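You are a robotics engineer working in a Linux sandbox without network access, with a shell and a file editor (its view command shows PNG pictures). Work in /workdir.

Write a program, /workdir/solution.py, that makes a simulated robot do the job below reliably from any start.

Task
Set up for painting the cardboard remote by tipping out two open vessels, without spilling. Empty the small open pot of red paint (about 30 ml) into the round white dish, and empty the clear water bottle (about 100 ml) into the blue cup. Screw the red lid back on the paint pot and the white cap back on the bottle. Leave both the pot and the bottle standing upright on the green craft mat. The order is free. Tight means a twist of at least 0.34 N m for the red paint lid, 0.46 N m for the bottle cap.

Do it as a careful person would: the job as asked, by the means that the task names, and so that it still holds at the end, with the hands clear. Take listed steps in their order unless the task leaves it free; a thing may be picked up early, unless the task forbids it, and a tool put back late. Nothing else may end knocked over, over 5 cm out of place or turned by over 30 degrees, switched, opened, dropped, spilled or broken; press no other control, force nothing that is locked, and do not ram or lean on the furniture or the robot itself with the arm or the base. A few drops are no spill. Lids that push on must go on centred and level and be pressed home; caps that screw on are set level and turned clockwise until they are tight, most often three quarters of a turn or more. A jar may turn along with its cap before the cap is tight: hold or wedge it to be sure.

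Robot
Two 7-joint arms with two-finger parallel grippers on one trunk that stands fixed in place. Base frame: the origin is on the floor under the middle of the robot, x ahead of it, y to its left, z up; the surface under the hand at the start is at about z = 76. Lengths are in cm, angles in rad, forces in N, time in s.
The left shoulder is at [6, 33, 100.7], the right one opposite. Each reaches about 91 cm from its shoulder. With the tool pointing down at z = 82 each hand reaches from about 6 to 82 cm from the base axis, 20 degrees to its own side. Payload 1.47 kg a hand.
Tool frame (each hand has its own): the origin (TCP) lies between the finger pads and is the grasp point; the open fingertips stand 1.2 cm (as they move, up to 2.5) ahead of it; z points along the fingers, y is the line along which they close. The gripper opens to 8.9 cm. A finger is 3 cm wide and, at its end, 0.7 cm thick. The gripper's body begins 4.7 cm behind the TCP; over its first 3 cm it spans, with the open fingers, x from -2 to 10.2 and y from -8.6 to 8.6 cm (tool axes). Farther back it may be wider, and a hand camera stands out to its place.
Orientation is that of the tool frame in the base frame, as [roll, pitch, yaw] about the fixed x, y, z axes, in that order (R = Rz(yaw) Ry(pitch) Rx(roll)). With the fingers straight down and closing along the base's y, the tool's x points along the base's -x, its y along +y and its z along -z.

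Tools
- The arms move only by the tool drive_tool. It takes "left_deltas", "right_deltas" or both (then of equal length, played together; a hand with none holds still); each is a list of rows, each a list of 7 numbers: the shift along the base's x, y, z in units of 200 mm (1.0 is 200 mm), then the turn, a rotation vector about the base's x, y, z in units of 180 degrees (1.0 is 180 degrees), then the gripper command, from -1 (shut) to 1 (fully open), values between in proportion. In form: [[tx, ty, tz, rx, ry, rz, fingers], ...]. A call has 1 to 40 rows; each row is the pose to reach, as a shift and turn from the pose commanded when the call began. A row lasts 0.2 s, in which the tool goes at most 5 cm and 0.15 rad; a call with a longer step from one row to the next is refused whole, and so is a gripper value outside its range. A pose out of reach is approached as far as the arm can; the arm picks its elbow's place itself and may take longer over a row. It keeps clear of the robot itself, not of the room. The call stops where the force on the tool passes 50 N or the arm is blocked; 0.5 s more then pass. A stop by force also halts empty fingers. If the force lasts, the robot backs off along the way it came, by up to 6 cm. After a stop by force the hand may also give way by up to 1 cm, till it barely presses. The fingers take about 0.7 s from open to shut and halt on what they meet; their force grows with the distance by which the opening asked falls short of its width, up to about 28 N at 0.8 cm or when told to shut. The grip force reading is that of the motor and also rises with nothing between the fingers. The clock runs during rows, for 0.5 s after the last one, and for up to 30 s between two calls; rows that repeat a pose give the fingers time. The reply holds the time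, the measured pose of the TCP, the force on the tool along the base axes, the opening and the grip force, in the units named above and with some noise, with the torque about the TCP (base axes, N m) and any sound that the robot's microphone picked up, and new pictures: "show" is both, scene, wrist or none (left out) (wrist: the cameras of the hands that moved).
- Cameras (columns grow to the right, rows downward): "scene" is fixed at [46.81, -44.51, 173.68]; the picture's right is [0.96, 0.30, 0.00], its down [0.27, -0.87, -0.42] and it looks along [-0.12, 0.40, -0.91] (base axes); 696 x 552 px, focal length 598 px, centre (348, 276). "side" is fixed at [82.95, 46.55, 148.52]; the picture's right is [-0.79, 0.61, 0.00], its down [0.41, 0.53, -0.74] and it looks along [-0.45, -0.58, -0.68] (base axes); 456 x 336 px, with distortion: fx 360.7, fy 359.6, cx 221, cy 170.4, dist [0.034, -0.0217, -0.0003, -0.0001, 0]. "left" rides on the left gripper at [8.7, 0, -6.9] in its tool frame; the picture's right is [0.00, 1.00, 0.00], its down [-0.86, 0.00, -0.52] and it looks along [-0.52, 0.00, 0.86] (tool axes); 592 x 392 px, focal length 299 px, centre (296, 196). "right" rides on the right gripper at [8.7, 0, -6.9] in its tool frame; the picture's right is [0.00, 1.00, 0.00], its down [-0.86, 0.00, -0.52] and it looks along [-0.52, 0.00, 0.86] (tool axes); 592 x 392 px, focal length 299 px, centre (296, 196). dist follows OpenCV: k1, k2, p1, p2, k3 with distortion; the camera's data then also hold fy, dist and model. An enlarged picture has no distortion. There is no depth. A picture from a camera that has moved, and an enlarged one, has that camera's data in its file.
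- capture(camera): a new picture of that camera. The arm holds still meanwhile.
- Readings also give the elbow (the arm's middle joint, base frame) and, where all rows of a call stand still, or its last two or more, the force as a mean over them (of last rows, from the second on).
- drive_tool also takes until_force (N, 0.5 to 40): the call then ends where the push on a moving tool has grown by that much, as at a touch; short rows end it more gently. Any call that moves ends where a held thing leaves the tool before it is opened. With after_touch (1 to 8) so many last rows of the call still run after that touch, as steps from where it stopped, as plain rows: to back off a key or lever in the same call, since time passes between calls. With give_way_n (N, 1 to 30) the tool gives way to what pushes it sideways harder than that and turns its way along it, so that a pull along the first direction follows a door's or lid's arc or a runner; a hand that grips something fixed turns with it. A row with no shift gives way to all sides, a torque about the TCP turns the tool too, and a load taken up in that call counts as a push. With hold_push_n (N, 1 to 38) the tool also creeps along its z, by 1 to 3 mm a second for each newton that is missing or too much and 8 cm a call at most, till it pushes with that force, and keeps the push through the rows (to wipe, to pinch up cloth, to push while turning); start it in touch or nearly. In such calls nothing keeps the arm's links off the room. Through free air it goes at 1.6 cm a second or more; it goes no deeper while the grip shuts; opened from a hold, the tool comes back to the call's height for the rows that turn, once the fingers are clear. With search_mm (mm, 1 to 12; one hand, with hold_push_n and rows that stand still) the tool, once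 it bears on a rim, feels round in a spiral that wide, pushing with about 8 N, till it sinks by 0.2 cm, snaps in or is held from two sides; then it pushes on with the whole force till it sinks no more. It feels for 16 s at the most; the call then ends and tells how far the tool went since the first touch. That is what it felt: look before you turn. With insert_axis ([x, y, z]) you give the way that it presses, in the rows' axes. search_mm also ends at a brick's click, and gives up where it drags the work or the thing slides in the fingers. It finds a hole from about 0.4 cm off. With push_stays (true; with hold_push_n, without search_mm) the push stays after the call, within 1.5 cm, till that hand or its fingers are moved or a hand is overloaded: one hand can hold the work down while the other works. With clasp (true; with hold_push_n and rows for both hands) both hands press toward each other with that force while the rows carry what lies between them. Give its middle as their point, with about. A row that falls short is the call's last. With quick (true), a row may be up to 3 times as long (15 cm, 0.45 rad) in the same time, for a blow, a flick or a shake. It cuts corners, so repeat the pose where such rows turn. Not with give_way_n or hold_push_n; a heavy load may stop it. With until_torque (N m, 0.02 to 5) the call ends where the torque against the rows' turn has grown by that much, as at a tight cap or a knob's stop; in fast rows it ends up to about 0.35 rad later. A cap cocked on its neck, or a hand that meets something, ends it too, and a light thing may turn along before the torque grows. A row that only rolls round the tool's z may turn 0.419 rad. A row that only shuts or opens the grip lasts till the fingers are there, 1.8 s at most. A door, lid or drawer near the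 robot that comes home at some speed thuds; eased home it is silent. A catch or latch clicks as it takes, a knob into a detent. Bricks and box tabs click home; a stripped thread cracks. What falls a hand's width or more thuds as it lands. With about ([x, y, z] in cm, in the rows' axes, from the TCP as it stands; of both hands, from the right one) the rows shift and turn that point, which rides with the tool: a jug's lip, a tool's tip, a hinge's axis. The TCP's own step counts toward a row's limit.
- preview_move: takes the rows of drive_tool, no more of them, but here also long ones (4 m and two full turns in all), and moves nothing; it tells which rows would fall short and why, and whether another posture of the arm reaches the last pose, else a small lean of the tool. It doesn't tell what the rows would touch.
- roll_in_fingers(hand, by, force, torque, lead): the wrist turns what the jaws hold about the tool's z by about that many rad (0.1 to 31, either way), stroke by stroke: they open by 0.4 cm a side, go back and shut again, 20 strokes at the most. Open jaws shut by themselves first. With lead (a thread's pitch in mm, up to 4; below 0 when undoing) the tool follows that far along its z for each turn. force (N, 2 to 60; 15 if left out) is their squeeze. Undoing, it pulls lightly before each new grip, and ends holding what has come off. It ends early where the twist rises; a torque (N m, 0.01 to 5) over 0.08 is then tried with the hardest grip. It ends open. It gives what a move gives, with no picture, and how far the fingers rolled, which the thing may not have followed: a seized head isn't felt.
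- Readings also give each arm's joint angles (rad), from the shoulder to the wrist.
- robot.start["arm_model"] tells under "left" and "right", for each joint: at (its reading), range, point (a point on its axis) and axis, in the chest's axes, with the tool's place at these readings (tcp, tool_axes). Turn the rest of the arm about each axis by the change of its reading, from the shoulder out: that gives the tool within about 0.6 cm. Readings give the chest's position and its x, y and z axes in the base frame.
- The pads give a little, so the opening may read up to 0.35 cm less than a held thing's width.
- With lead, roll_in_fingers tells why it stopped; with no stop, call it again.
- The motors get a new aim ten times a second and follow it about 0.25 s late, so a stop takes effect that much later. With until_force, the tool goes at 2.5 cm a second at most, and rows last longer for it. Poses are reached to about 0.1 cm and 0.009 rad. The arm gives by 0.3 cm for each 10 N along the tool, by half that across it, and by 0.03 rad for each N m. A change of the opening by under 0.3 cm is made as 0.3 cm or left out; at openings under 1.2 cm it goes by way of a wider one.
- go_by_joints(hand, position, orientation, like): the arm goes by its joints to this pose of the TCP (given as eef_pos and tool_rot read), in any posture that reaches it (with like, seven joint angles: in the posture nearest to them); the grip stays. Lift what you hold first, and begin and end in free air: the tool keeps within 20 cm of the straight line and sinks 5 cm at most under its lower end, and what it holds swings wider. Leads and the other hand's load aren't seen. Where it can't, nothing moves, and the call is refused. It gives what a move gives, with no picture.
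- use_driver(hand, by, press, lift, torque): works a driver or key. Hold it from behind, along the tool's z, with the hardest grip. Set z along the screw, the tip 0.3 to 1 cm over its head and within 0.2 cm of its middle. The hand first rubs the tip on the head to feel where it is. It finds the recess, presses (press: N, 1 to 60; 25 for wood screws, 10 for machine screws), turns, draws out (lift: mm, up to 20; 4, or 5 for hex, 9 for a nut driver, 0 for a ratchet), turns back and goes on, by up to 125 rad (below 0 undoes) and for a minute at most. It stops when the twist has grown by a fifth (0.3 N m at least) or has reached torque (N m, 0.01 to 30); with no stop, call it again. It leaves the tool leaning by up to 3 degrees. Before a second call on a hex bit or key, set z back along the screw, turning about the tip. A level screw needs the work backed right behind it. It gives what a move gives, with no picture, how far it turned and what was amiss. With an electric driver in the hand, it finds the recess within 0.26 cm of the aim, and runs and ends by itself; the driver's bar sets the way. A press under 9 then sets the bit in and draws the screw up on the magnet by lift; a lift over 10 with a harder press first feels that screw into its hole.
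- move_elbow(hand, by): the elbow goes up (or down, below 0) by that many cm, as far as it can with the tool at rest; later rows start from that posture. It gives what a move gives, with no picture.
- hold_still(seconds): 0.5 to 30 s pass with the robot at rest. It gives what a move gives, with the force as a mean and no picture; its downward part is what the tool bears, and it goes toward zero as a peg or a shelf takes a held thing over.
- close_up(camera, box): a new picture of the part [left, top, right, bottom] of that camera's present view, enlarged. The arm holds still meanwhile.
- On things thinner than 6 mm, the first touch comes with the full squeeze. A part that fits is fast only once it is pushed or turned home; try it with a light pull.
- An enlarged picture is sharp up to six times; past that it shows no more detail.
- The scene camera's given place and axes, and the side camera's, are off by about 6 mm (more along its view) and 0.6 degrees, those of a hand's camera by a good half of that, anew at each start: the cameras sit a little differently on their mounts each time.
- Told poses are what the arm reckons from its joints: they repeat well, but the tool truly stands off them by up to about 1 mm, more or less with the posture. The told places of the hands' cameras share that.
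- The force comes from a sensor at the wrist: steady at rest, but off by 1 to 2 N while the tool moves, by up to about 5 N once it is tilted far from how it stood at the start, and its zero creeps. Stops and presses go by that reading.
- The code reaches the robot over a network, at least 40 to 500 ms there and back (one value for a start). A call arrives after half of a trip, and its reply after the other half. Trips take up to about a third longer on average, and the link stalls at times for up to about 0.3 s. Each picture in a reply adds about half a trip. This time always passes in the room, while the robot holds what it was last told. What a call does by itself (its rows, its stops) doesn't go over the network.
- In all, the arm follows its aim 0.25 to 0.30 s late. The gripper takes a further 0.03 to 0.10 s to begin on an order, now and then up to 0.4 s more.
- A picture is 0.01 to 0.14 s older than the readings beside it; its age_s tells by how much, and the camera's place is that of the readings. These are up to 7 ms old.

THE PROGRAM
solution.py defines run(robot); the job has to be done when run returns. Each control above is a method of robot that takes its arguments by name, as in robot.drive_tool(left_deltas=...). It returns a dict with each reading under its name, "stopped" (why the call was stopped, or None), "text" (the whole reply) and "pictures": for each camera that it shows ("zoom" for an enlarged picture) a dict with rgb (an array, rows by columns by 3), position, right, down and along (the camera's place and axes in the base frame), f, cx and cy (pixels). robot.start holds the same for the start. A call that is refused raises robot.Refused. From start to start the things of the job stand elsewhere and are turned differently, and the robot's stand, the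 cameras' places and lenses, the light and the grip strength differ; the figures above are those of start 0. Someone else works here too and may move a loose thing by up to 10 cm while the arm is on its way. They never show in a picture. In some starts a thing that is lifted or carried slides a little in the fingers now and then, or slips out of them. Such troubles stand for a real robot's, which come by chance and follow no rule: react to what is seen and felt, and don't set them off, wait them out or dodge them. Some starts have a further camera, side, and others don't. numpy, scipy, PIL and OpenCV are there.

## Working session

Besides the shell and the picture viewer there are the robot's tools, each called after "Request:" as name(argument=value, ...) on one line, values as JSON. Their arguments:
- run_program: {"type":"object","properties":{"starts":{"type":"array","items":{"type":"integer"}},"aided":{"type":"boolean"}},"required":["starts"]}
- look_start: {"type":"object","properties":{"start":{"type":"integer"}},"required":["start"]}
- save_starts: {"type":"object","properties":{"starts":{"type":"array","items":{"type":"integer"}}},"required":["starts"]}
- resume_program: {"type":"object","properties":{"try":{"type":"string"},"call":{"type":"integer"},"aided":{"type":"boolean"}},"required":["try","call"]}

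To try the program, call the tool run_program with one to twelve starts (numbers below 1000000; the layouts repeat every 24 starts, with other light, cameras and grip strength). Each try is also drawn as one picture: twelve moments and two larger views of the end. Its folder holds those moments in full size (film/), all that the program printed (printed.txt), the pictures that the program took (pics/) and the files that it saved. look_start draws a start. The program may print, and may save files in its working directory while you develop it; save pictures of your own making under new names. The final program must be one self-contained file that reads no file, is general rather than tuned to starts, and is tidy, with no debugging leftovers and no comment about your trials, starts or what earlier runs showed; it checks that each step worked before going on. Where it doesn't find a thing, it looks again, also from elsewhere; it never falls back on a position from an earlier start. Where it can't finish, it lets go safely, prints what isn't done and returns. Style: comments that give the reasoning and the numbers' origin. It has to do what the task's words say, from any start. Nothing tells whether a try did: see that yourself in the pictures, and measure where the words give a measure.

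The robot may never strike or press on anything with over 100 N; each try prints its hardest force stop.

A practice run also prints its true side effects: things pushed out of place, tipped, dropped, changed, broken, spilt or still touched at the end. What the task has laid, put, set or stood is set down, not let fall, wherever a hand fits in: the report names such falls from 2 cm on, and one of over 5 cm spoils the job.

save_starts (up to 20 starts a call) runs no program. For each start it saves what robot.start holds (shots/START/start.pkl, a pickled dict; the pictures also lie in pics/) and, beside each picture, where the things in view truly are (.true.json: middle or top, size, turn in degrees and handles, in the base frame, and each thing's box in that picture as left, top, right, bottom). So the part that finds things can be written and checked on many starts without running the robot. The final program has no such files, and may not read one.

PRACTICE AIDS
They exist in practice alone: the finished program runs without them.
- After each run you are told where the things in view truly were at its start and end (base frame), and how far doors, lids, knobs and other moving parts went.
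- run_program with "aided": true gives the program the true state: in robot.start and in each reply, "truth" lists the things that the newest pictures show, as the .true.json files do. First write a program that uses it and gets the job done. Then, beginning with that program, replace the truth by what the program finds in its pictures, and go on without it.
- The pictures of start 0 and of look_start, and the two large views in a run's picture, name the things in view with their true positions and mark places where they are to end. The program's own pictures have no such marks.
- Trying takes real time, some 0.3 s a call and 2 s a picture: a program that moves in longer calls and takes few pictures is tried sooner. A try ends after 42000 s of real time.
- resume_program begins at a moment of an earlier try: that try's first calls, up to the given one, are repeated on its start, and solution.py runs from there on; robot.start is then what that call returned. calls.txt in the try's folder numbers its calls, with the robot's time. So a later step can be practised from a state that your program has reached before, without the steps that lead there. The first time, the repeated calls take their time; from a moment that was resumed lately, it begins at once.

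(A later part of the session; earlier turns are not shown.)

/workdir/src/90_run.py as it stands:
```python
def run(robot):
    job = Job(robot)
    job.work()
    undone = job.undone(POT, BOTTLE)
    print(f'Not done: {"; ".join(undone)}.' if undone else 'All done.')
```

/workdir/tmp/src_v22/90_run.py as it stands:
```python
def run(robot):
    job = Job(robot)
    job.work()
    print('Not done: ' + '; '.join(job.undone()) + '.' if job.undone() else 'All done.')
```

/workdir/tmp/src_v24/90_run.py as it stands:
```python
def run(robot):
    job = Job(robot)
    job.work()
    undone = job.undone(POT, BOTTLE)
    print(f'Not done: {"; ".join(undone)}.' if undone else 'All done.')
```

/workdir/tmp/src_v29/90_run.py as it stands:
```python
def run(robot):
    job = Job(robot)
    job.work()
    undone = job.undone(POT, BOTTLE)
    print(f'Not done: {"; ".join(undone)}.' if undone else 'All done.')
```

```bash
cd /workdir && wc -l src/* && cat mk.sh && cat src/10_head* 
```

```text
  193 src/10_head.py
  245 src/20_vision.py
  228 src/30_rig.py
  225 src/40_scene.py
  281 src/50_plan.py
  390 src/60_job.py
    5 src/90_run.py
 1567 total
cat src/[1-8]*.py > core.py
if [ -n "$1" ]; then cat core.py spy.py $1 > solution.py; else cat core.py src/90_run.py | grep -v '# DBG$' > solution.py; fi
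"""Empty the paint pot and the water bottle, close them tight and stand them on the craft mat.

Each vessel is taken from the side by the hand on its own side, tipped out and stood on the mat.
That hand then fetches the cap from above, sets it on and screws it down, and the other hand
holds the vessel against the final twist. Lengths are in cm, angles in rad, forces in N.

A pose is written as a key: [x, y, z, heading, pitch, roll]. The fingers point toward `heading`
and `pitch` below the level; at roll 0 the hand's camera is on top. Keys can be interpolated
through more than half a turn, which rotation matrices cannot.
"""
from collections import namedtuple
from contextlib import suppress
from functools import cached_property

import cv2
import numpy as np
from scipy import ndimage
from scipy.spatial.transform import Rotation

DEG = np.pi / 180
DOWN = np.pi / 2              # pitch of a hand that points straight down
UP = np.array([0.0, 0.0, 1.0])
TABLE = 76.0
MAT = 0.3                     # the mat's thickness
OPEN = 8.89                   # the fingers' widest gap
SIDE = {'left': 1, 'right': -1}
OTHER = {'left': 'right', 'right': 'left'}


class Trouble(Exception):
    """A step did not work; the robot has to look again before it goes on."""


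class FellShort(Trouble):
    """A hand ended short of its goal, though nothing stopped it."""


# ---------------------------------------------------------------------------------------------
# Geometry

def unit(v):
    return v / np.linalg.norm(v, axis=-1, keepdims=True)


def wrapped(angle):
    return (angle + np.pi) % (2 * np.pi) - np.pi


def toward(heading):
    return np.stack([np.cos(heading), np.sin(heading), 0 * heading], -1)


def frames(keys):
    """The tool's axes, as the columns of a matrix, for any array of keys."""
    level, pitch, roll = toward(keys[..., 3]), keys[..., 4], keys[..., 5, None]
    z = level * np.cos(pitch)[..., None] - UP * np.sin(pitch)[..., None]
    x = level * np.sin(pitch)[..., None] + UP * np.cos(pitch)[..., None]
    y = np.cross(z, x)
    return np.stack([np.cos(roll) * x + np.sin(roll) * y,
                     np.cos(roll) * y - np.sin(roll) * x, z], -1)


def angles(tools):
    """Heading, pitch and roll of tools with those axes."""
    return np.stack([np.arctan2(tools[..., 1, 2], tools[..., 0, 2]), np.arcsin(-tools[..., 2, 2]),
                     np.arctan2(-tools[..., 2, 1], tools[..., 2, 0])], -1)


def moved(keys, back=0.0, up=0.0, turn=0.0, z=None):
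    """Keys drawn back along the fingers, raised (or put at height z) and turned anticlockwise."""
    keys = np.array(keys, float)
    keys[..., :3] -= back * frames(keys)[..., 2]
    keys[..., 2] = keys[..., 2] + up if z is None else z
    keys[..., 3] += turn
    return keys


def route(start, *legs):
    """Batches of paths from `start` on; each leg is (end, number of samples)."""
    parts = []
    for end, count in legs:
        a, b = np.atleast_2d(start)[:, None], np.atleast_2d(end)[:, None]
        parts.append(a + (b - a) * np.arange(1, count + 1)[:, None] / count)
        start = end
    paths = max(len(part) for part in parts)
    return np.concatenate([np.broadcast_to(p, (paths, *p.shape[1:])) for p in parts], 1)


def pairs(a, b):
    """Every element of a with every element of b, as two arrays of equal length."""
    return np.repeat(a, len(b), 0), np.concatenate([b] * len(a))


# ---------------------------------------------------------------------------------------------
# The arms

def fingertip(gap):
    """How far the fingertips stand ahead of the TCP: 1.2 when open, 2.5 when shut."""
    return np.interp(gap, [0, 3.8, 5.5, 7.3, OPEN], [2.5, 2.43, 2.2, 1.8, 1.2])


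def hand_balls(gap):
    """Balls (x, y, z, radius; tool frame) that cover a hand, sized from its pictures."""
    half, tip = gap / 2, fingertip(gap)
    balls = [(8.7, 0, -6.9, 2.0), (5.5, 0, -9, 1.0),                            # camera, bracket
             (0, 0, -6.9, 2.3), (0, 0, -17.5, 4.0), (0, 0, -21, 4.3), (0, 0, -25, 4.8)]
    for s in (-1, 1):
        for x in (-1, 1):                                                       # fingers
            balls += [(x, s * (half + 0.35), tip - 0.5, 0.6), (x, s * (half + 0.6), tip - 2, 0.7),
                      (0.6 * x, s * (half + 0.9), tip - 4, 1.1)]
        balls += [(0, s * (5.3 + gap / 4), -5.8, 1.3), (0, s * 3.3, -6.9, 2.3),  # knuckles
                  (0, s * 2.3, -10.5, 3.2), (0, s * 1.5, -14, 4.0), (0, s * 4.7, -16.7, 1.3),
                  (-5.6, s * 0.8, -7.9, 1.3), (-5.6, s * 0.8, -9.8, 1.3)]       # box underneath
    return np.array(balls)


class Arm:
    """Kinematics and bulk of one arm, for whole batches of postures at once."""

    LEVER = 20.0              # cm that weigh as much as one rad in a pose error

    def __init__(self, start, hand):
        model = start['arm_model'][hand]
        axes, chest = np.array(start['chest axes']), np.array(start['chest position'])
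        self.at = np.array(model['at'])
        self.low, self.high = np.array(model['range']).T
        self.points = np.array(model['point']) @ axes + chest
        self.axes = unit(np.array(model['axis']) @ axes)
        self.tcp = np.array(model['tcp']) @ axes + chest
        self.tool = Rotation.from_matrix((np.array(model['tool_axes']) @ axes).T).as_matrix()
        shoulder, upper, elbow, wrist = self.points[[0, 2, 3, 4]]
        back = self.axes[4] * np.sign(self.axes[4] @ (elbow - wrist))
        across, hinge = self.axes[5] * SIDE[hand], self.axes[3] * SIDE[hand]
        self.bulk = [                                        # (link, middle, radius)
            (1, 0.7 * shoulder + 0.3 * upper, 7), (2, 0.35 * shoulder + 0.65 * upper, 6),
            (2, upper, 6), (2, elbow, 6.5), (3, elbow + 6 * hinge, 6),
            (3, wrist + 33 * back + 3 * hinge, 6), (3, wrist + 27 * back, 5.2),
            (4, wrist + 21 * back, 5), (4, wrist + 15 * back + 3 * across, 4.5),
            (4, wrist + 10 * back + 6.5 * across, 3.8), (4, wrist + 5 * back + 8 * across, 3.8),
            (4, wrist + 7.2 * across, 5), (4, wrist + 3.5 * across, 4.8), (5, wrist, 5.2)]

    def forward(self, q):
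        """TCP, tool axes, Jacobian and the links' transforms at the joint angles q."""
        turn, shift = np.broadcast_to(np.eye(3), (len(q), 3, 3)), np.zeros((len(q), 3))
        links, axes, points = [], [], []
        for axis, point, angle in zip(self.axes, self.points, (q - self.at).T[..., None, None]):
            axes.append(turn @ axis)
            points.append(turn @ point + shift)
            skew = np.cross(np.eye(3), axis)
            turn = turn @ (np.eye(3) + np.sin(angle) * skew + (1 - np.cos(angle)) * (skew @ skew))
            shift = points[-1] - turn @ point
            links.append((turn, shift))
        tcp, axes, points = turn @ self.tcp + shift, np.stack(axes, 1), np.stack(points, 1)
        jacobian = np.concatenate([np.cross(axes, tcp[:, None] - points) / self.LEVER, axes], 2)
        return tcp, turn @ self.tool, jacobian.swapaxes(1, 2), links

    def solve(self, q, keys, steps=40):
        """Damped least squares from q toward the keys, the way drive_tool moves the joints."""
        q, wanted = np.broadcast_to(q, (len(keys), 7)), frames(keys)
        for _ in range(steps):
            tcp, tool, jac, _ = self.forward(q)
            error = np.hstack([(keys[:, :3] - tcp) / self.LEVER,
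                               Rotation.from_matrix(wanted @ tool.swapaxes(1, 2)).as_rotvec()])
            damped = jac @ jac.swapaxes(1, 2) + 1e-3 * np.eye(6)
            step = (jac.swapaxes(1, 2) @ np.linalg.solve(damped, error[..., None]))[..., 0]
            step /= np.maximum(1, np.abs(step).max(1, keepdims=True) / 0.4)
            q = np.clip(q + step, self.low, self.high)
        return q, np.linalg.norm(error, axis=1)

    def follow(self, q, paths):
        """The postures along each path, and its worst pose error."""
        postures, worst = [], 0
        for keys in paths.swapaxes(0, 1):
            q, error = self.solve(q, keys, 4)
            postures.append(q)
            worst = np.maximum(worst, error)
        return np.stack(postures, 1), worst

    def balls(self, q, on_tool):
        """Middles and radii of the links' balls, followed by those that ride on the tool."""
        tcp, tool, _, links = self.forward(q)
        own = np.stack([links[i][0] @ middle + links[i][1] for i, middle, _ in self.bulk], 1)
        return (np.concatenate([own, tcp[:, None] + on_tool[:, :3] @ tool.swapaxes(1, 2)], 1),
                np.concatenate([[radius for *_, radius in self.bulk], on_tool[:, 3]]))

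    def ease(self, q):
        """1 for a posture well away from joint limits and singularities, 0 at one."""
        jac = self.forward(q)[2]
        agility = np.sqrt(np.abs(np.linalg.eigvalsh(jac @ jac.swapaxes(1, 2))[:, 0]))
        slack = np.minimum(q - self.low, self.high - q).min(1)
        return np.minimum(1, np.minimum(slack / 0.25, agility / 0.2))
```

```bash
cd /workdir && cat src/60_job* | head -420
```

```text
# ---------------------------------------------------------------------------------------------
# The job

LEAD = 0.3 / (2 * np.pi)      # how far a cap sinks for each rad


def cap_height(vessel):
    """The height of the lower edge of a cap that is screwed on."""
    return SHAPES['shut ' + vessel.name].height - SHAPES[vessel.cap].height


class Job:
    def __init__(self, robot):
        self.link = Link(robot)
        self.hands = {name: Hand(self.link, name) for name in SIDE}
        self.scene = Scene(self.link, self.hands)
        self.emptied, self.capped, self.tight = set(), set(), set()
        self.mishaps = {'pot': 0, 'bottle': 0}
        self.bias = None                     # how far off its true place a hand's camera sees the load

    def work(self):
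        """Every round begins with empty hands and a fresh survey, the last one only to check."""
        for rounds_left in range(11, -1, -1):
            vessel = None
            try:
                self.clear_hands()
                self.scene.survey()
                waiting = [v for v in (POT, BOTTLE) if self.undone(v) and self.mishaps[v.name] < 6]
                if not waiting or not rounds_left:
                    return
                for vessel in sorted(waiting, key=lambda v: self.mishaps[v.name] // 2):
                    self.finish(vessel)
            except (Trouble, self.link.robot.Refused) as trouble:
                print(f'Looking again: {trouble}.')
                if vessel:
                    self.mishaps[vessel.name] += 1

    def undone(self, *vessels):
        names, scene = [vessel.name for vessel in vessels], self.scene
        return [f'the {name} is not {state}' for name in names for state, done in (
            ('emptied', name in self.emptied), ('closed tight', name in self.tight),
            ('upright on the mat', name in scene.places and scene.on_mat(name))) if not done]

    def finish(self, vessel):
        scene = self.scene
        if vessel.name in scene.fallen:
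            self.stand_up(vessel)
        for name in (vessel.name, vessel.cap, vessel.receiver):
            if name in scene.shapes and name not in scene.places:
                raise Trouble(f'the {name} was not found')
        if vessel.name not in self.emptied or not scene.on_mat(vessel.name):
            hand = self.take_from_side(vessel)
            if vessel.name not in self.emptied:
                self.pour(hand, vessel)
            self.follow_slide(hand)
            scene.notice_moves()
            self.deliver(hand, capping_spot(vessel, hand, scene))
        top = self.hands[vessel.side]
        if vessel.name not in self.capped:
            self.take_from_above(top, CAPS[vessel.cap], vessel.cap)
            self.put_cap_on(top, vessel)
        if vessel.name not in self.tight:
            if not top.load:
                self.take_from_above(top, CAPS[vessel.cap], vessel.name, cap_height(vessel))
            self.tighten(top, vessel)

    def clear_hands(self):
        """Put back what is still held and draw both hands back, empty and level ones first."""
        if self.link.now is self.link.start:                     # they begin too close to swing
            for hand in self.hands.values():
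                hand.drive(moved(hand.key, z=HIGH), np.array([*hand.home[:3], *hand.key[3:]]))
        for hand in sorted(self.hands.values(), key=lambda h: (bool(h.load), h.key[4])):
            if hand.load and not self.hands[OTHER[hand.name]].load:
                self.put_back(hand)
            hand.withdraw()

    def put_back(self, hand):
        scene, load = self.scene, hand.load
        if load.name not in scene.shapes:                        # a cap, with its vessel on it
            vessel = POT if load.name == POT.cap else BOTTLE
            hand.set_down(moved(hand.key, z=scene.foot(vessel.name)[2] + cap_height(vessel) + load.foot[2]))
            return
        if hand.failures(hand.posture) > 1:
            hand.go_home()
        if np.abs(hand.key[4:] - [load.pitch, 0]).max() > 0.1:
            raised = moved(hand.key, up=5)
            hand.drive(raised, np.array([*raised[:4], load.pitch, 0]))
        scene.notice_moves()
        self.put_down(hand, [scene.foot(load.name), *scene.free_places()])

    def put_down(self, hand, feet):
        """Stand the load at the first of those places that is easy to get to."""
        ways = [Planner(hand, self.scene).delivery(foot) for foot in feet]
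        self.deliver(hand, max(ways, key=lambda way: min(way[0], GOOD - 0.2))[1])

    def deliver(self, hand, path):
        hand.drive(*path[:-2], step=2, turn=0.08)
        hand.set_down(path[-1])
        self.scene.put(hand.load.name, hand.position + hand.tool @ hand.load.foot)
        hand.withdraw()

    def note_grip(self, hand):
        offsets, fit = self.scene.sight_load(hand, hand.load.foot)
        self.bias = offsets[np.argmax(fit - 0.05 * np.linalg.norm(offsets, axis=1))]
        print('in hand', hand.load.name, self.bias, fit.max())  # DBG

    def follow_slide(self, hand, most=np.inf):
        """Bring the place of an upright load in the hand up to date. True if it has slid.

        After a slide of more than `most` the grip is not to be trusted: the load is put back.
        """
        offsets, fit = self.scene.sight_load(hand, hand.load.foot + self.bias)
        # One camera tells distance poorly, so of two like fits the slide straight down is taken.
        aside = np.linalg.norm(np.cross(offsets, upright_axis(hand.load.pitch)), axis=1)
        best = np.argmax(fit - 0.1 * aside)
        print('in hand', hand.load.name, offsets[best], fit[best], fit[np.linalg.norm(offsets, axis=1) < 0.13].max())  # DBG
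        if fit[best] < 0.1 + 1.3 * fit[np.linalg.norm(offsets, axis=1) < 0.13].max():
            return False
        print('SLID')  # DBG
        hand.load = hand.load._replace(foot=hand.load.foot + offsets[best] * [1, 0, 1])
        if np.linalg.norm(offsets[best]) > most:
            raise Trouble(f'the {hand.load.name} has slid in the {hand.name} hand')
        return True

    # -- what has slipped out

    def stand_up(self, vessel):
        """Take a vessel that lies on its side across its body, and stand it on the mat."""
        scene, name = self.scene, vessel.name
        middle, heading = scene.fallen[name]
        ways = [(Planner(hand, scene, name).grasps([across(vessel.grip, middle, heading, lean)], 1)[0],
                 hand, lean) for hand in self.hands.values() for lean in np.arange(-30, 31, 10) * DEG]
        reach, hand, lean = max(ways, key=lambda way: way[0].mark - 0.5 * abs(way[2]))
        print('stand up', hand.name, reach.mark, lean / DEG)  # DBG
        if reach.mark < 0:
            raise Trouble(f'the fallen {name} is out of reach')
        hand.swing(hand.above(reach.key), reach.q_above)
        hand.drive(moved(reach.key, back=BACK))
        seen = scene.find_fallen(name, [scene.view(camera) for camera in scene.white],
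                                 middle[:2] + square(3, 0.2), heading + np.arange(-12, 13, 2) * DEG)
        if not seen or abs(scene.fallen[name][1] - heading) > 20 * DEG:
            raise Trouble(f'the fallen {name} could not be made out from close by')
        key = across(vessel.grip, *scene.fallen[name], lean)
        key[3:] = reach.key[3:] + wrapped(key[3:] - reach.key[3:])
        hand.drive(moved(key, back=BACK - 3))
        if hand.drive(key, step=0.5, until_force=6) and np.linalg.norm((hand.key - key)[:3]) > 1:
            raise Trouble(f'the fingers met something on the way to the {name}')
        hand.grasp(vessel.grip)
        scene.put(name, scene.fallen.pop(name)[0])
        hand.drive(moved(key, back=BACK), step=2)
        hand.go_home()
        hand.drive(np.array([*hand.key[:4], vessel.grip.pitch, 0]))
        self.deliver(hand, capping_spot(vessel, hand, scene))

    def turn_over(self, giver):
        """Pass an upturned cap to the other hand, which so has it by its top, and put it down."""
        taker, name = self.hands[OTHER[giver.name]], giver.load.name
        back = CAPS[name].foot[2] - SHAPES[name].height / 2
        # The right hand rolls by a quarter turn, so that the two pairs of fingers interlace.
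        facing = {'left': [-90 * DEG, 0, 0], 'right': [90 * DEG, 0, 90 * DEG]}
        offered, taken = (moved([42, 0, HIGH, *facing[hand.name]], back=back) for hand in (giver, taker))
        giver.go_home()
        giver.drive(offered, step=2)
        taker.fingers(2 * SHAPES[name].radius + 1.6)
        taker.drive(moved(taken, back=4))
        if taker.drive(taken, step=0.4, until_force=5):
            raise Trouble(f'the hands met in passing the {name}')
        taker.grasp(CAPS[name])
        giver.let_go()
        giver.go_home()
        taker.drive(np.array([*taken[:4], DOWN, 0]))
        self.put_down(taker, self.scene.free_places())

    # -- pouring

    def take_from_side(self, vessel):
        """Take a vessel with its own hand, or with the other where that has clearly more room."""
        scene, full = self.scene, vessel.name not in self.emptied
        own, other = self.hands[vessel.side], self.hands[OTHER[vessel.side]]
        for _ in range(4):
            hand, (mark, reach) = own, plan_take(vessel, own, scene, full)
            if mark < GOOD - 0.2:
                rival = plan_take(vessel, other, scene, full)
                if rival[0] > mark + 0.15:
                    hand, (mark, reach) = other, rival
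            if mark < USABLE:
                raise Trouble(f'there is no way to take the {vessel.name} from the side')
            hand.swing(hand.above(reach.key), reach.q_above)
            if not scene.notice_moves(vessel.name):
                hand.drive(moved(reach.key, back=BACK))
                if not scene.notice_moves(vessel.name):
                    key = standing(vessel.grip, scene.foot(vessel.name), reach.key[3])
                    hand.drive(moved(key, back=BACK - 2), key, step=1.5)
                    hand.grasp(vessel.grip)
                    self.note_grip(hand)
                    return hand
            hand.go_home()
        raise Trouble(f'the {vessel.name} does not stay in place')

    def pour(self, hand, vessel):
        self.scene.notice_moves()
        for _ in range(5):
            here = Reach(1, hand.key, hand.q, hand.q)
            mark, _, carry, tipping = Planner(hand, self.scene).pour(vessel, hand.load, [here])
            if mark < 0:
                raise Trouble(f'there is no way to tip the {vessel.name} over the {vessel.receiver}')
            hand.drive(*carry, step=2, turn=0.08)
            if not (self.follow_slide(hand, 1) | self.scene.notice_moves(vessel.receiver)):
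                break
        else:
            raise Trouble(f'the {vessel.name} and the {vessel.receiver} do not stay in place')
        before = hand.feel(3)[0][2]
        dry = int(len(tipping) * vessel.flows / vessel.tilt)
        for _ in range(2):
            hand.drive(*tipping[:dry], step=1.5, turn=0.1)
            hand.drive(*tipping[dry:], step=1, turn=0.025)       # 7 degrees a second: a thin stream
            self.link.call('hold_still', seconds=4)
            hand.drive(*tipping[::-1], step=2)
            if self.drained(hand, hand.feel(3)[0][2] - before):
                break
        else:
            print(f'The {vessel.name} was tipped twice, but it is not certain that it is empty.')
        self.emptied.add(vessel.name)

    def drained(self, hand, lighter):
        """100 ml of water weigh 1 N. The paint is too light to feel, but the camera sees into the pot."""
        print('lighter', lighter)  # DBG
        if hand.load.name == 'bottle':
            return lighter > 0.4
        foot = hand.position + hand.tool @ hand.load.foot
        view = self.scene.close_up(hand, 'pot', foot)
        inside = foot + arc_points([(radius, 2, ALL) for radius in (0.6, 1.2, 1.8)])[None, :, :3]
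        print('red', view.sample(view.colour('red'), view.project(inside)).mean())  # DBG
        return view.sample(view.colour('red'), view.project(inside)).mean() < 0.4

    # -- closing

    def take_from_above(self, hand, load, name, height=0.0):
        """Grip a thing, or what sits on it at that height, centred to a few tenths of a millimetre."""
        scene, gap = self.scene, 2 * SHAPES[load.name].radius + 1.6
        for _ in range(4):
            planner = Planner(hand, scene, name)
            mark, first, second, turn = planner.top_grasp(load, scene.foot(name) + height * UP, gap)
            if mark < 0:
                raise Trouble(f'there is no way to take the {load.name} from above')
            hand.fingers(gap)
            hand.drive(moved(hand.key, z=max(hand.key[2], TRAVEL)), moved(first, z=TRAVEL), first)
            if scene.notice_moves(name):
                continue
            foot, upturned = self.sight_twice(hand, load.name, scene.foot(name) + height * UP, second)
            if foot is None:
                continue
            grasp = standing(load, foot, second[3])
            hand.drive(moved(grasp, up=3.5))
            if hand.drive(grasp, step=0.5, until_force=6):
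                raise Trouble(f'the fingers met something on the way to the {load.name}')
            hand.grasp(load)
            if turn:                         # fingers centre a thing only between them: grip across
                foot = at_height((hand.position + hand.tool @ load.foot)[:2], foot[2])
                self.regrip(hand, grasp[3] + turn)
            hand.load = load._replace(foot=(foot - hand.position) @ hand.tool * [1, 0, 1])
            if not upturned or height:
                return
            self.turn_over(hand)
        raise Trouble(f'the {load.name} could not be made out from close by')

    def sight_twice(self, hand, name, foot, opposite):
        """A thing's foot as seen from here and half a turn on, and whether it is open on top.

        The two looks err in opposite directions, so their mean is free of the camera's error.
        """
        views = [self.scene.close_up(hand, name, foot)]
        hand.drive(opposite)
        views.append(self.scene.close_up(hand, name, foot))
        feet, sizes, fits = zip(*(view.fit_rims(name, foot) for view in views))
        print('sight', name, foot, *feet, *sizes, *fits)  # DBG
        if min(fits) < 0.35 or np.linalg.norm(feet[0] - feet[1]) > 2.6:
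            return None, False
        # A camera that is nearer than it is told to be enlarges the offset as much as the rims.
        under = at_height(opposite[:2], foot[2])
        return (under + (sum(feet) - 2 * under) / sum(sizes),
                all(view.hollow(name, seen) for view, seen in zip(views, feet)))

    def put_cap_on(self, hand, vessel):
        """Set the cap on the standing vessel and screw it down till the vessel turns along."""
        scene = self.scene
        self.note_grip(hand)
        scene.notice_moves()
        for _ in range(3):
            foot = scene.foot(vessel.name)
            look = moved(standing(hand.load, foot, hand.key[3]), z=foot[2] + RIMS[vessel.name][0][1] + LOOK)
            planner = Planner(hand, scene)
            hand.drive(*planner.carry(hand.load, hand.q, hand.key, look)[1], step=2.5)
            wound = planner.wound_back(look)
            hand.drive(moved(wound, turn=-np.pi))
            if scene.notice_moves(vessel.name):
                continue
            foot = self.sight_twice(hand, vessel.name, foot, wound)[0]
            if foot is not None:
                mouth = foot + SHAPES[vessel.name].height * UP
                hand.drive(standing(hand.load, mouth + 1.5 * UP, wound[3]), step=1.5)
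                self.follow_slide(hand, 0)
                if self.seat(hand, mouth) and self.screw_down(hand, vessel, mouth):
                    break
            hand.drive(moved(hand.key, z=look[2]), step=1)
        else:
            raise Trouble(f'the {vessel.cap} does not go onto the {vessel.name}')
        self.capped.add(vessel.name)
        del scene.shapes[vessel.cap], scene.places[vessel.cap]
        scene.shapes[vessel.name] = SHAPES['shut ' + vessel.name]
        scene.put(vessel.name, hand.position)

    @staticmethod
    def seat(hand, mouth):
        """Get the cap over the neck, with half a millimetre of play. True if it went down on it.

        Rubbing or turning on the rim would tip the light vessel, so the cap only touches it. Where
        it lands on the rim it lifts off and tries beside, along a spiral out to 1.5 mm.
        """
        on_rim = standing(hand.load, mouth, hand.key[3])
        for n in range(15):
            key = on_rim + 0.04 * np.sqrt(n) * np.array([np.cos(2.4 * n), np.sin(2.4 * n), 0, 0, 0, 0])
            hand.drive(moved(key, up=1), moved(key, up=0.5), step=1.5)
            hand.drive(moved(key, up=-1.6), step=0.06, until_force=2.5)
            depth = on_rim[2] - hand.position[2]
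            print('depth', depth)  # DBG
            if depth > 0.3:
                return True
            on_rim[2] -= min(depth, 0)
            hand.drive(moved(hand.key, up=0.5))
        return False

    @staticmethod
    def screw_down(hand, vessel, mouth):
        """Turn a seated cap as far as the wrist goes. One that has not sunk by then is turned off."""
        seated = hand.key
        hand.drive(moved(seated, turn=-320 * DEG), hold_push_n=8, until_torque=0.2)
        for _ in range(3):                   # take the push off; the arm gives 0.03 cm a newton
            push = hand.reading('contact_force')[2]
            if push > 1.5:
                hand.drive(moved(hand.key, up=0.035 * push))
        depth = mouth[2] + hand.load.foot[2] - hand.position[2]
        print('snug', depth, 'turned', (seated[3] - hand.key[3]) / DEG)  # DBG
        if depth > 0.6 * (SHAPES[vessel.name].height - cap_height(vessel)):
            return True
        hand.drive(moved(seated, up=0.15))
        return False

    def tighten(self, top, vessel):
        """Twist the cap tight against the other hand, which holds the vessel."""
        scene, holder = self.scene, self.hands[OTHER[top.name]]
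        mark, lift, reach = plan_hold(vessel, holder, scene, top.key, top.q)
        if mark < 0:
            raise Trouble(f'there is no way to hold the {vessel.name}')
        # Strokes stay within 30 degrees of where the capping hand's narrow side faces the holder.
        limit = Planner(top, scene).wound_back(top.key)[3]
        facing = limit - 2.8 + wrapped(reach.key[3] - limit + 2.8)
        first, last = min(facing + 30 * DEG, limit + 0.15), max(facing - 30 * DEG, limit - 5.75)
        self.regrip(top, first)
        rest = top.key
        top.drive(moved(rest, up=lift), step=1.5)
        holder.swing(holder.above(reach.key), reach.q_above)
        holder.drive(moved(reach.key, back=BACK))
        holder.drive(reach.key, step=1.5)
        holder.grasp(vessel.hold)
        slack, twists = top.feel()[1][2], [0]
        # Plain steps, read at rest: a stop by torque would overshoot and then turn the cap back.
        while twists[-1] < 1.4 * vessel.twist and sum(t > 1.1 * vessel.twist for t in twists) < 4:
            if len(twists) > 40:
                raise Trouble(f'the {vessel.cap} does not get tight')
            angle = np.clip((1.4 * vessel.twist - twists[-1]) / 2, 0.04, 0.12)
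            if top.key[3] - angle < last:
                self.regrip(top, first)
            top.drive(moved(top.key, turn=-angle, up=-LEAD * angle), turn=0.05)
            twists.append(top.reading('torque')[2] - slack)
        print('twists', np.array(twists), 'z', top.position[2] - lift, 'turned', first - top.key[3])  # DBG
        self.tight.add(vessel.name)
        holder.let_go()
        top.set_down(moved(top.key, z=rest[2]))
        holder.go_home()
        top.withdraw()

    @staticmethod
    def regrip(hand, heading):
        load = hand.load
        hand.release(hand.gap + 1)
        hand.drive(moved(hand.key, turn=heading - hand.key[3]))
        hand.grasp(load)
```

```bash
cd /workdir && cat src/30_rig* src/40_scene*
```

```text
# ---------------------------------------------------------------------------------------------
# Moving

# A thing in a hand: where its foot is in the tool frame, and the pitch at which it is upright.
Load = namedtuple('Load', 'name foot pitch')
HIGH = 112.0                  # hands swing at this height: 19 cm over the bottle's mouth
BACK = 10.0                   # a side grasp begins this far back, with the fingers clear of the thing
# Balls (height, radius) that cover what a hand carries.
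BULK = {'bottle': [(2.3, 3.9), (5.5, 3.3), (8, 3.3), (10, 3.3), (12.5, 2.5), (15.7, 1.9)],
        'pot': [(1.8, 3.1), (3.9, 2.6)], 'lid': [(1.2, 2.4)], 'cap': [(1.2, 2.0)]}


def upright_axis(pitch):
    """The vertical in the frame of a tool at that pitch."""
    return np.array([np.cos(pitch), 0, -np.sin(pitch)])


def gripped(name, height, ahead, pitch):
    """The load of a hand that has a thing at that height, its axis `ahead` of the TCP."""
    return Load(name, ahead * UP - height * upright_axis(pitch), pitch)


def load_balls(load):
    return np.array([[*(load.foot + height * upright_axis(load.pitch)), radius]
                     for height, radius in BULK[load.name]])


def laden_hand(load):
    return np.vstack([hand_balls(2 * SHAPES[load.name].radius), load_balls(load)])


def standing(load, foot, headings):
    """The keys, one a heading, at which the load stands upright with its foot at `foot`."""
    keys = np.zeros((*np.shape(headings), 6))
    keys[..., 3], keys[..., 4] = headings, load.pitch
    keys[..., :3] = foot - frames(keys) @ load.foot
    return keys


def across(load, middle, heading, lean):
    """The key at which a hand has a lying vessel as `load`, leaning about its axis to reach far."""
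    axis = toward(heading)
    tool = (Rotation.from_rotvec(lean * axis).as_matrix()
            @ frames(np.array([0, 0, 0, heading, load.pitch + DOWN, 0])))
    position = middle - SHAPES[load.name].height / 2 * axis - tool @ load.foot
    balls = hand_balls(OPEN)
    lowest = (balls[:, :3] @ tool[2] - balls[:, 3]).min()
    position[2] = max(position[2], middle[2] - SHAPES[load.name].radius - lowest)
    return np.array([*position, *angles(tool)])


class Hand:
    """One arm and its gripper. Every move is checked, and raises Trouble where it failed."""

    def __init__(self, link, name):
        self.link, self.name = link, name
        self.arm = Arm(link.start, name)
        self.aim, self.stops = (self.position, self.tool), 0
        self.key = np.array([*self.position, np.arctan2(self.tool[1, 0], self.tool[0, 0]), DOWN, 0])
        self.order = 1.0
        self.load = None
        self.posture, self.failed = self.q, []   # the posture last swung to; those that fell short
        self.around = False                  # whether a thing may be between the fingers
        # An idle hand keeps to its own side and looks across the table, to see what the other hides.
        self.home = np.array([40, 32 * SIDE[name], HIGH + 4, -80 * DEG * SIDE[name], 35 * DEG, 0])
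        self.q_home = self.arm.solve(np.array([0, 0, 0, 1.7, 0, 1.3, 0]), self.home[None])[0][0]

    def reading(self, what):
        return np.array(self.link.now[f'{self.name}_{what}'], float)

    position = property(lambda self: self.reading('eef_pos'))
    tool = property(lambda self: Rotation.from_euler('xyz', self.reading('tool_rot')).as_matrix())
    q = property(lambda self: self.reading('joint angles'))
    gap = property(lambda self: float(self.reading('finger_gap')))

    def balls(self):
        on_tool = laden_hand(self.load) if self.load else hand_balls(self.gap)
        middles, radii = self.arm.balls(self.q[None], on_tool)
        return middles[0], radii

    def drive(self, *keys, step=3.5, turn=0.13, **options):
        """Go through the keys, `step` cm and `turn` rad a row. True if an asked-for stop ended it."""
        path, last = [], self.key
        for key in keys:
            rows = max(np.linalg.norm(key[:3] - last[:3]) / step, np.abs(key - last)[3:].sum() / turn)
            path.extend(route(last, (key, int(rows) + 1))[0])
            last = key
        for first in range(0, len(path), 36):
            if self._play(np.array(path[first:first + 36]), options):
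                return True
        return False

    def _play(self, keys, options):
        """One call of drive_tool. Rows count from the pose last commanded, which `aim` tracks."""
        if self.stops < self.link.stops:     # a stop makes the measured poses the commanded ones
            self.aim, self.stops = (self.position, self.tool), self.link.stops
        position, tool = self.aim
        turns = Rotation.from_matrix(frames(keys) @ tool.T).as_rotvec()
        rows = np.column_stack([(keys[:, :3] - position) / 20, turns / np.pi])
        if np.linalg.norm(turns[0]) > 0.148 or np.linalg.norm(rows[0, :3]) > 0.24:
            rows = np.vstack([np.outer(np.arange(1, 5) / 5, rows[0]), rows])
        rows = np.column_stack([rows, np.full(len(rows), self.order)])
        stopped = self.link.call('drive_tool', **{f'{self.name}_deltas': rows.tolist()}, **options)
        way = np.vstack([self.key, keys])
        way = route(way[:-1], (way[1:], 10)).reshape(-1, 6)
        twist = Rotation.from_matrix(frames(way) @ self.tool.T).magnitude()
        miss = np.hypot(np.linalg.norm(way[:, :3] - self.position, axis=1), 10 * twist)
        if stopped or miss[-1] > 0.2 or 'hold_push_n' in options:
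            self.key = np.array([*self.position, *way[np.argmin(miss), 3:]])
            self.aim = self.position, self.tool
        else:
            # The joints' play scatters the pose by 0.3 mm about the aim, so it is heeded in part.
            self.key = keys[-1]
            self.aim = 0.7 * keys[-1, :3] + 0.3 * self.position, self.tool
        if self.load and ('left the tool' in stopped or self.gap < SHAPES[self.load.name].radius):
            lost, self.load = self.load.name, None
            raise Trouble(f'the {lost} slipped out of the {self.name} hand')
        if 'asked' in stopped:
            return True
        if stopped:
            raise Trouble(f'the {self.name} hand was {stopped}')
        if miss[-1] > 2:
            raise self.fell_short()
        return False

    def fell_short(self):
        self.failed.append(self.posture)
        return FellShort(f'the {self.name} hand did not reach its goal')

    def failures(self, q):
        """How often postures like q have fallen short."""
        return sum(np.abs(q - failed).max(-1) < 0.4 for failed in self.failed)

    def fingers(self, gap):
        self.order = float(np.clip(2 * gap / OPEN - 1, -1, 1))
        self.link.call('drive_tool', **{f'{self.name}_deltas': [[0] * 6 + [self.order]]})

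    def grasp(self, load):
        """Shut on a thing. The gap tells if it is there: the bottle tapers and gives by 0.7 cm."""
        self.around = True
        self.fingers(0)
        if not -1.1 < self.gap - 2 * SHAPES[load.name].radius < 0.4:
            raise Trouble(f'the {self.name} hand shut to {self.gap} cm, not on the {load.name}')
        self.load = load

    def release(self, gap=OPEN):
        self.load = None
        self.fingers(gap)

    def feel(self, times=1):
        """Force and torque at rest, as a mean."""
        felt = []
        for _ in range(times):
            self.link.call('hold_still', seconds=0.5)
            felt.append([self.reading('contact_force'), self.reading('torque')])
        return np.mean(felt, 0)

    def set_down(self, key):
        """Lower the load till it stands. That is expected at `key`, but it may have slid by 4 cm."""
        if self.key[2] > key[2] + 4:
            self.drive(moved(key, up=4), step=2)
        if not self.drive(moved(key, up=-3), step=0.2, until_force=4):
            raise Trouble(f'the {self.load.name} found nothing to stand on')

    def swing(self, key, q):
        """Change to the posture q, in free air."""
        self.posture = q
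        with suppress(self.link.robot.Refused):
            self.link.call('go_by_joints', hand=self.name, position=key[:3].tolist(), like=q.tolist(),
                           orientation=Rotation.from_matrix(frames(key)).as_euler('xyz').tolist())
            self.key, self.aim = np.array([*self.position, *key[3:]]), (self.position, self.tool)
        if np.linalg.norm(self.position - key[:3]) > 1:
            raise self.fell_short()

    def above(self, keys, back=BACK + 5):
        """Where a grasp begins and ends: high up, and back from the other hand's wide wrist.

        Far out, a hand that points down has to draw in to rise.
        """
        keys = moved(keys, back=back, z=HIGH)
        out = keys[..., :2] - self.arm.points[0, :2]
        excess = np.maximum(0, np.linalg.norm(out, axis=-1) - 55) * (keys[..., 4] > 60 * DEG)
        keys[..., :2] -= unit(out) * excess[..., None]
        return keys

    def way_up(self):
        """A hand that points down rises straight at first; a level one retraces its way in."""
        straight = [moved(self.key, z=max(self.key[2], 99))] * int(self.key[4] > 60 * DEG)
        return *straight, self.above(self.key, back=5)

    def go_home(self):
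        if np.abs(self.key - self.home).max() > 0.5:
            if self.key[2] < HIGH - 1:
                with suppress(FellShort):    # a stretched arm rises as far as it can
                    self.drive(*self.way_up())
            self.swing(self.home, self.q_home)

    def let_go(self):
        """Open the fingers; a level hand then draws back from between the things."""
        if self.key[4] > 60 * DEG:
            self.release(self.gap + 1.6)
        else:
            self.release()
            self.drive(moved(self.key, back=BACK, up=0.2), step=2)
        self.around = False

    def withdraw(self):
        if self.around:
            self.let_go()
        self.go_home()
        if self.order < 1:
            self.release()


class Link:
    """The robot, with its newest readings."""

    def __init__(self, robot):
        self.robot, self.start, self.now = robot, robot.start, robot.start
        self.stops = 0

    def call(self, control, **arguments):
        """Run a control; returns why it stopped, or an empty text."""
        self.now = getattr(self.robot, control)(**arguments)
        self.stops += bool(self.now['stopped'])
        return self.now['stopped'] or ''


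# ---------------------------------------------------------------------------------------------
# What stands where

class Scene:
    """The places of the six things, the mat and the clutter, kept up to date by looking."""

    FOUND = 0.6               # things fit about 1; shadows and clutter stay under about 0.5

    def __init__(self, link, hands):
        self.link, self.hands = link, hands
        self.shapes = {name: SHAPES[name] for name in ('cup', 'dish', 'pot', 'lid', 'bottle', 'cap')}
        self.places, self.weights = {}, {}
        self.fallen = {}                     # of a vessel on its side: its middle, and its heading
        self.mat = self.clutter = None       # charts: the way to the mat's edge, and to clutter
        self.white = {}
        for camera, picture in link.start['pictures'].items():
            # Most of what lies before the robot is bare table, which gives each camera's white.
            view = self.view(camera, picture)
            pixels = view.project(at_height(GRID[30:100, 40:240], TABLE))
            shown = view.sample(view.clear, pixels) > 0.99
            self.white[camera] = np.median(view.sample(view.log, pixels)[shown], 0)

    def view(self, camera, picture=None):
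        picture = picture or self.link.robot.capture(camera=camera)['pictures'][camera]
        view = View(picture, self.white.get(camera), camera not in self.hands)
        for hand in self.hands.values():
            if hand.name != camera:
                view.hide_balls(*hand.balls())
                continue
            tip = fingertip(hand.gap) + 0.2
            for s in (-1, 1):
                finger = [(x, s * (hand.gap / 2 + y), z) for x in (-1.7, 1.7)
                          for y, z in ((-0.2, tip), (1, tip), (-0.2, -4), (3, -4))]
                view.hide_solid(hand.position + np.array(finger) @ hand.tool.T)
            if hand.load:
                balls = load_balls(hand.load)
                view.hide_balls(hand.position + balls[:, :3] @ hand.tool.T, balls[:, 3] - 0.5)
        return view

    def close_up(self, hand, name, foot):
        """An enlarged picture, by that hand, of the rims of a thing that stands at `foot`."""
        eye, axes = hand.position + hand.tool @ [8.7, 0, -6.9], hand.tool.T
        down, along = np.array([[-0.857, 0, -0.516], [-0.516, 0, 0.857]]) @ axes
        wide = View(dict(self.link.start['pictures'][hand.name],
                         position=eye, right=axes[1], down=down, along=along))
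        pixels = wide.project(foot + arc_points([(4.2, RIMS[name][0][1], ALL)])[:, :3])
        size = wide.clear.shape[::-1]
        box = [*np.clip(pixels.min(0), 0, np.subtract(size, 100)), *np.clip(pixels.max(0), 100, size)]
        reply = self.link.robot.close_up(camera=hand.name, box=[int(edge) for edge in box])
        return View(reply['pictures']['zoom'], self.white[hand.name])

    def sight_load(self, hand, foot):
        """Offsets from `foot` in the tool frame, and how well the rims of the load fit at each."""
        picture = self.link.robot.capture(camera=hand.name)['pictures'][hand.name]
        # At half size an edge is as wide as a step of the search.
        view = View(dict(picture, rgb=cv2.pyrDown(picture['rgb']),
                         **{size: picture[size] / 2 for size in ('f', 'cx', 'cy')}),
                    self.white[hand.name])
        name, pitch = hand.load.name, hand.load.pitch
        ahead, aside, up = np.arange(-18, 19), np.arange(-10, 11), np.arange(-48, 21)
        offsets = (0.08 * np.stack(np.meshgrid(ahead, aside, up), -1).reshape(-1, len(up), 3)
                   @ [upright_axis(pitch - DOWN), [0, 1, 0], upright_axis(pitch)])
        shape = HELD[name] if self.shapes[name] is SHAPES[name] else self.shapes[name]
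        fit, seen = view.match(shape, hand.position + (foot + offsets) @ hand.tool.T)
        return offsets.reshape(-1, 3), (fit * seen).ravel()

    def on_floor(self, xy):
        """Places in space for places on the table, or on the mat where that lies."""
        return at_height(xy, TABLE + MAT * (lookup(self.mat, xy) > 0))

    def foot(self, name):
        return self.on_floor(self.places[name])

    def on_mat(self, name):
        """Whether the whole foot is on the mat, as far as the chart's 0.7 cm of error can tell."""
        return lookup(self.mat, self.places[name]) > self.shapes[name].radius - 0.7

    def put(self, name, xy):
        """Note where a hand left a thing; that weighs as much as a good view from 20 cm."""
        self.places[name], self.weights[name] = np.array(xy[:2]), 1e-3

    def loose(self):
        held = [hand.load.name for hand in self.hands.values() if hand.load]
        return [name for name in self.shapes if name not in held]

    def posts(self, *without):
        """The loose things as upright cylinders: x, y, radius, top. A fallen one makes three."""
        posts = [(*self.places[name], self.shapes[name].radius,
                  self.foot(name)[2] + self.shapes[name].height)
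                 for name in self.loose() if name in self.places and name not in without]
        for name in self.fallen.keys() - set(without):
            (middle, heading), (radius, height) = self.fallen[name], SHAPES[name][:2]
            posts += [(*(middle + part * height * toward(heading))[:2], radius, middle[2] + radius)
                      for part in (-0.35, 0, 0.35)]
        return posts

    def survey(self):
        """Look down on the table with both hands; for what is missing, again from other places."""
        views = []
        for stations in ([(36, 10, 0), (53, 14, 0)], [(34, 26, -1.2), (50, 44, -1.2), (44, 0, 1.2)]):
            for hand in self.hands.values():
                for x, y, heading in stations:
                    side = SIDE[hand.name]
                    hand.drive(np.array([x, y * side, HIGH, heading * side, 68 * DEG, 0]))
                    views.append(self.view(hand.name))
                hand.drive(hand.home)
            views += [self.view(camera) for camera in self.white]
            self.chart_mat(views)
            self.find_all(views)
            if len(self.places) == len(self.shapes):
                break
        self.fallen = {}
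        self.chart_clutter(views)
        for name in LYING.keys() - self.places.keys():
            self.find_fallen(name, views[:9], GRID, np.arange(0, 360, 5) * DEG)

    def mean_chart(self, views, layer, height):
        """A layer of each view laid onto the table: the mean over the views that show a place."""
        total, weight = 0, 0.01
        for view in views:
            pixels = view.project(at_height(GRID, TABLE + height))
            shown = view.sample(view.clear, pixels) * (0.3 if view.fixed else 1)
            total, weight = total + shown * view.sample(layer(view), pixels), weight + shown
        return total / weight

    def chart_mat(self, views):
        """The mat is the hull of the largest green patch; that fills in glare and what stands on it."""
        green = self.mean_chart(
            views, lambda view: cv2.morphologyEx(view.colour('green'), cv2.MORPH_CLOSE, np.ones((5, 5))),
            MAT) > 0.45
        patches, _ = cv2.findContours(ndimage.binary_opening(green, iterations=2).astype(np.uint8),
                                      cv2.RETR_EXTERNAL, cv2.CHAIN_APPROX_SIMPLE)
        mat = np.zeros(green.shape, np.uint8)
        if patches:
            cv2.fillConvexPoly(mat, cv2.convexHull(max(patches, key=cv2.contourArea)), 1)
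        # A vessel on a corner cuts the hull short, so a chart is kept while the mat lies within it.
        if self.mat is None or mat[self.mat == 0].sum() > 0.05 * mat.sum():
            self.mat = CELL * ndimage.distance_transform_edt(np.pad(mat, 1))[1:-1, 1:-1]

    def chart_clutter(self, views):
        """Clutter is whatever is not pale from any side, other than the mat and the six things."""
        clutter = self.mean_chart(views, lambda view: 1 - view.colour('pale'), 1.5) > 0.8
        clutter &= ~ndimage.binary_dilation(self.mat > 0, iterations=4)
        clutter &= GRID[..., 0] > 30         # nearer than that, floor and the robot's stand show
        for x, y, radius, _ in self.posts():
            clutter &= np.linalg.norm(GRID - [x, y], axis=-1) > radius + 3
        clutter = ndimage.binary_opening(clutter, iterations=2)
        clutter[-1, -1] = True
        self.clutter = CELL * ndimage.distance_transform_edt(~clutter)

    def find_all(self, views):
        """Place the surest thing first; no other can then stand where it does."""
        fits = {name: discovery(views, shape, self.on_floor(GRID))
                for name, shape in self.shapes.items()}
        self.places = {}
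        while fits:
            name = max(fits, key=lambda thing: fits[thing].max())
            fit = fits.pop(name)
            if fit.max() > self.FOUND:
                foot = self.on_floor(peak(fit, GRID))
                self.places[name], self.weights[name] = pinpoint(views, self.shapes[name], foot)
                for other in fits:
                    fits[other] *= self.apart(other, GRID, [name])

    def find_fallen(self, name, views, xy, headings):
        """Seek a vessel on its side, its middle among xy and its mouth toward one of the headings."""
        def fit(shape, places, heading):
            feet = self.on_floor(places) + shape.radius * UP - shape.height / 2 * toward(heading)
            free = self.apart(name, places, self.places) & (lookup(self.clutter, places) > 2)
            return free * discovery(views, shape._replace(axis=toward(heading)), feet)

        fits = np.array([fit(LYING[name], xy, heading) for heading in headings])
        best = np.argmax(fits.max((1, 2)))
        middle = peak(fits[best], xy)
        print('lying', name, fits.max(), middle, headings[best] / DEG)  # DBG
        if fits.max() < self.FOUND:
            return False
        # The pot's outline is nearly the same both ways round; the paint on its neck decides.
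        heading = max(headings[best] + [0, np.pi], key=lambda way: np.max(
            sum(fit(shape, middle + square(1.2, CELL), way) for shape in (LYING[name], SHAPES[name]))))
        self.fallen[name] = self.on_floor(middle) + SHAPES[name].radius * UP, heading
        return True

    def free_places(self):
        """A few places well inside the table, clear of all things and of the mat's edge."""
        edge = self.mat + CELL * ndimage.distance_transform_edt(self.mat == 0)
        room = np.minimum(np.minimum(self.clutter, 3 + edge), np.minimum(GRID[..., 0] - 34, 8))
        for x, y, radius, _ in self.posts():
            room = np.minimum(room, np.linalg.norm(GRID - [x, y], axis=-1) - radius)
        return [self.on_floor(peak(room - 0.25 * np.linalg.norm(GRID - [50, y], axis=-1), GRID))
                for y in (0, 12, -14, -28)]

    def apart(self, name, xy, others):
        """Where, among xy, the thing would not overlap those others."""
        radius = self.shapes[name].radius
        return np.all([np.linalg.norm(xy - self.places[other], axis=-1)
                       > radius + self.shapes[other].radius - 1 for other in others], 0)

    def notice_moves(self, wanted=None):
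        """Look from where the hands are. True if a thing was moved; `wanted` must not be gone."""
        views = [self.view(camera) for camera in self.white]
        around = square(12.4, CELL)                          # things are moved by up to 10 cm
        middle = np.linalg.norm(around, axis=-1) < 1
        known = [name for name in self.loose() if name in self.places]
        changed = False
        for name in known:
            xy = self.places[name] + around
            fit, shown = evidence(views, self.shapes[name], self.on_floor(xy))
            here = fit[middle].max()
            if name == wanted:  # DBG
                print('wanted', name, here, shown[middle].mean(), fit.max())  # DBG
            fit *= self.apart(name, xy, [other for other in known if other != name])
            if fit.max() > max(self.FOUND, 1.3 * here):
                foot = self.on_floor(peak(fit, xy))
                self.places[name], self.weights[name] = pinpoint(views, self.shapes[name], foot)
                changed = True
            elif name == wanted and here < 0.3 and shown[middle].mean() > 0.7:
                raise Trouble(f'the {name} is not where it was')
            else:
                place, weight = pinpoint(views, self.shapes[name], self.foot(name))
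                self.weights[name] += weight
                self.places[name] += (place - self.places[name]) * weight / self.weights[name]
        return changed
```

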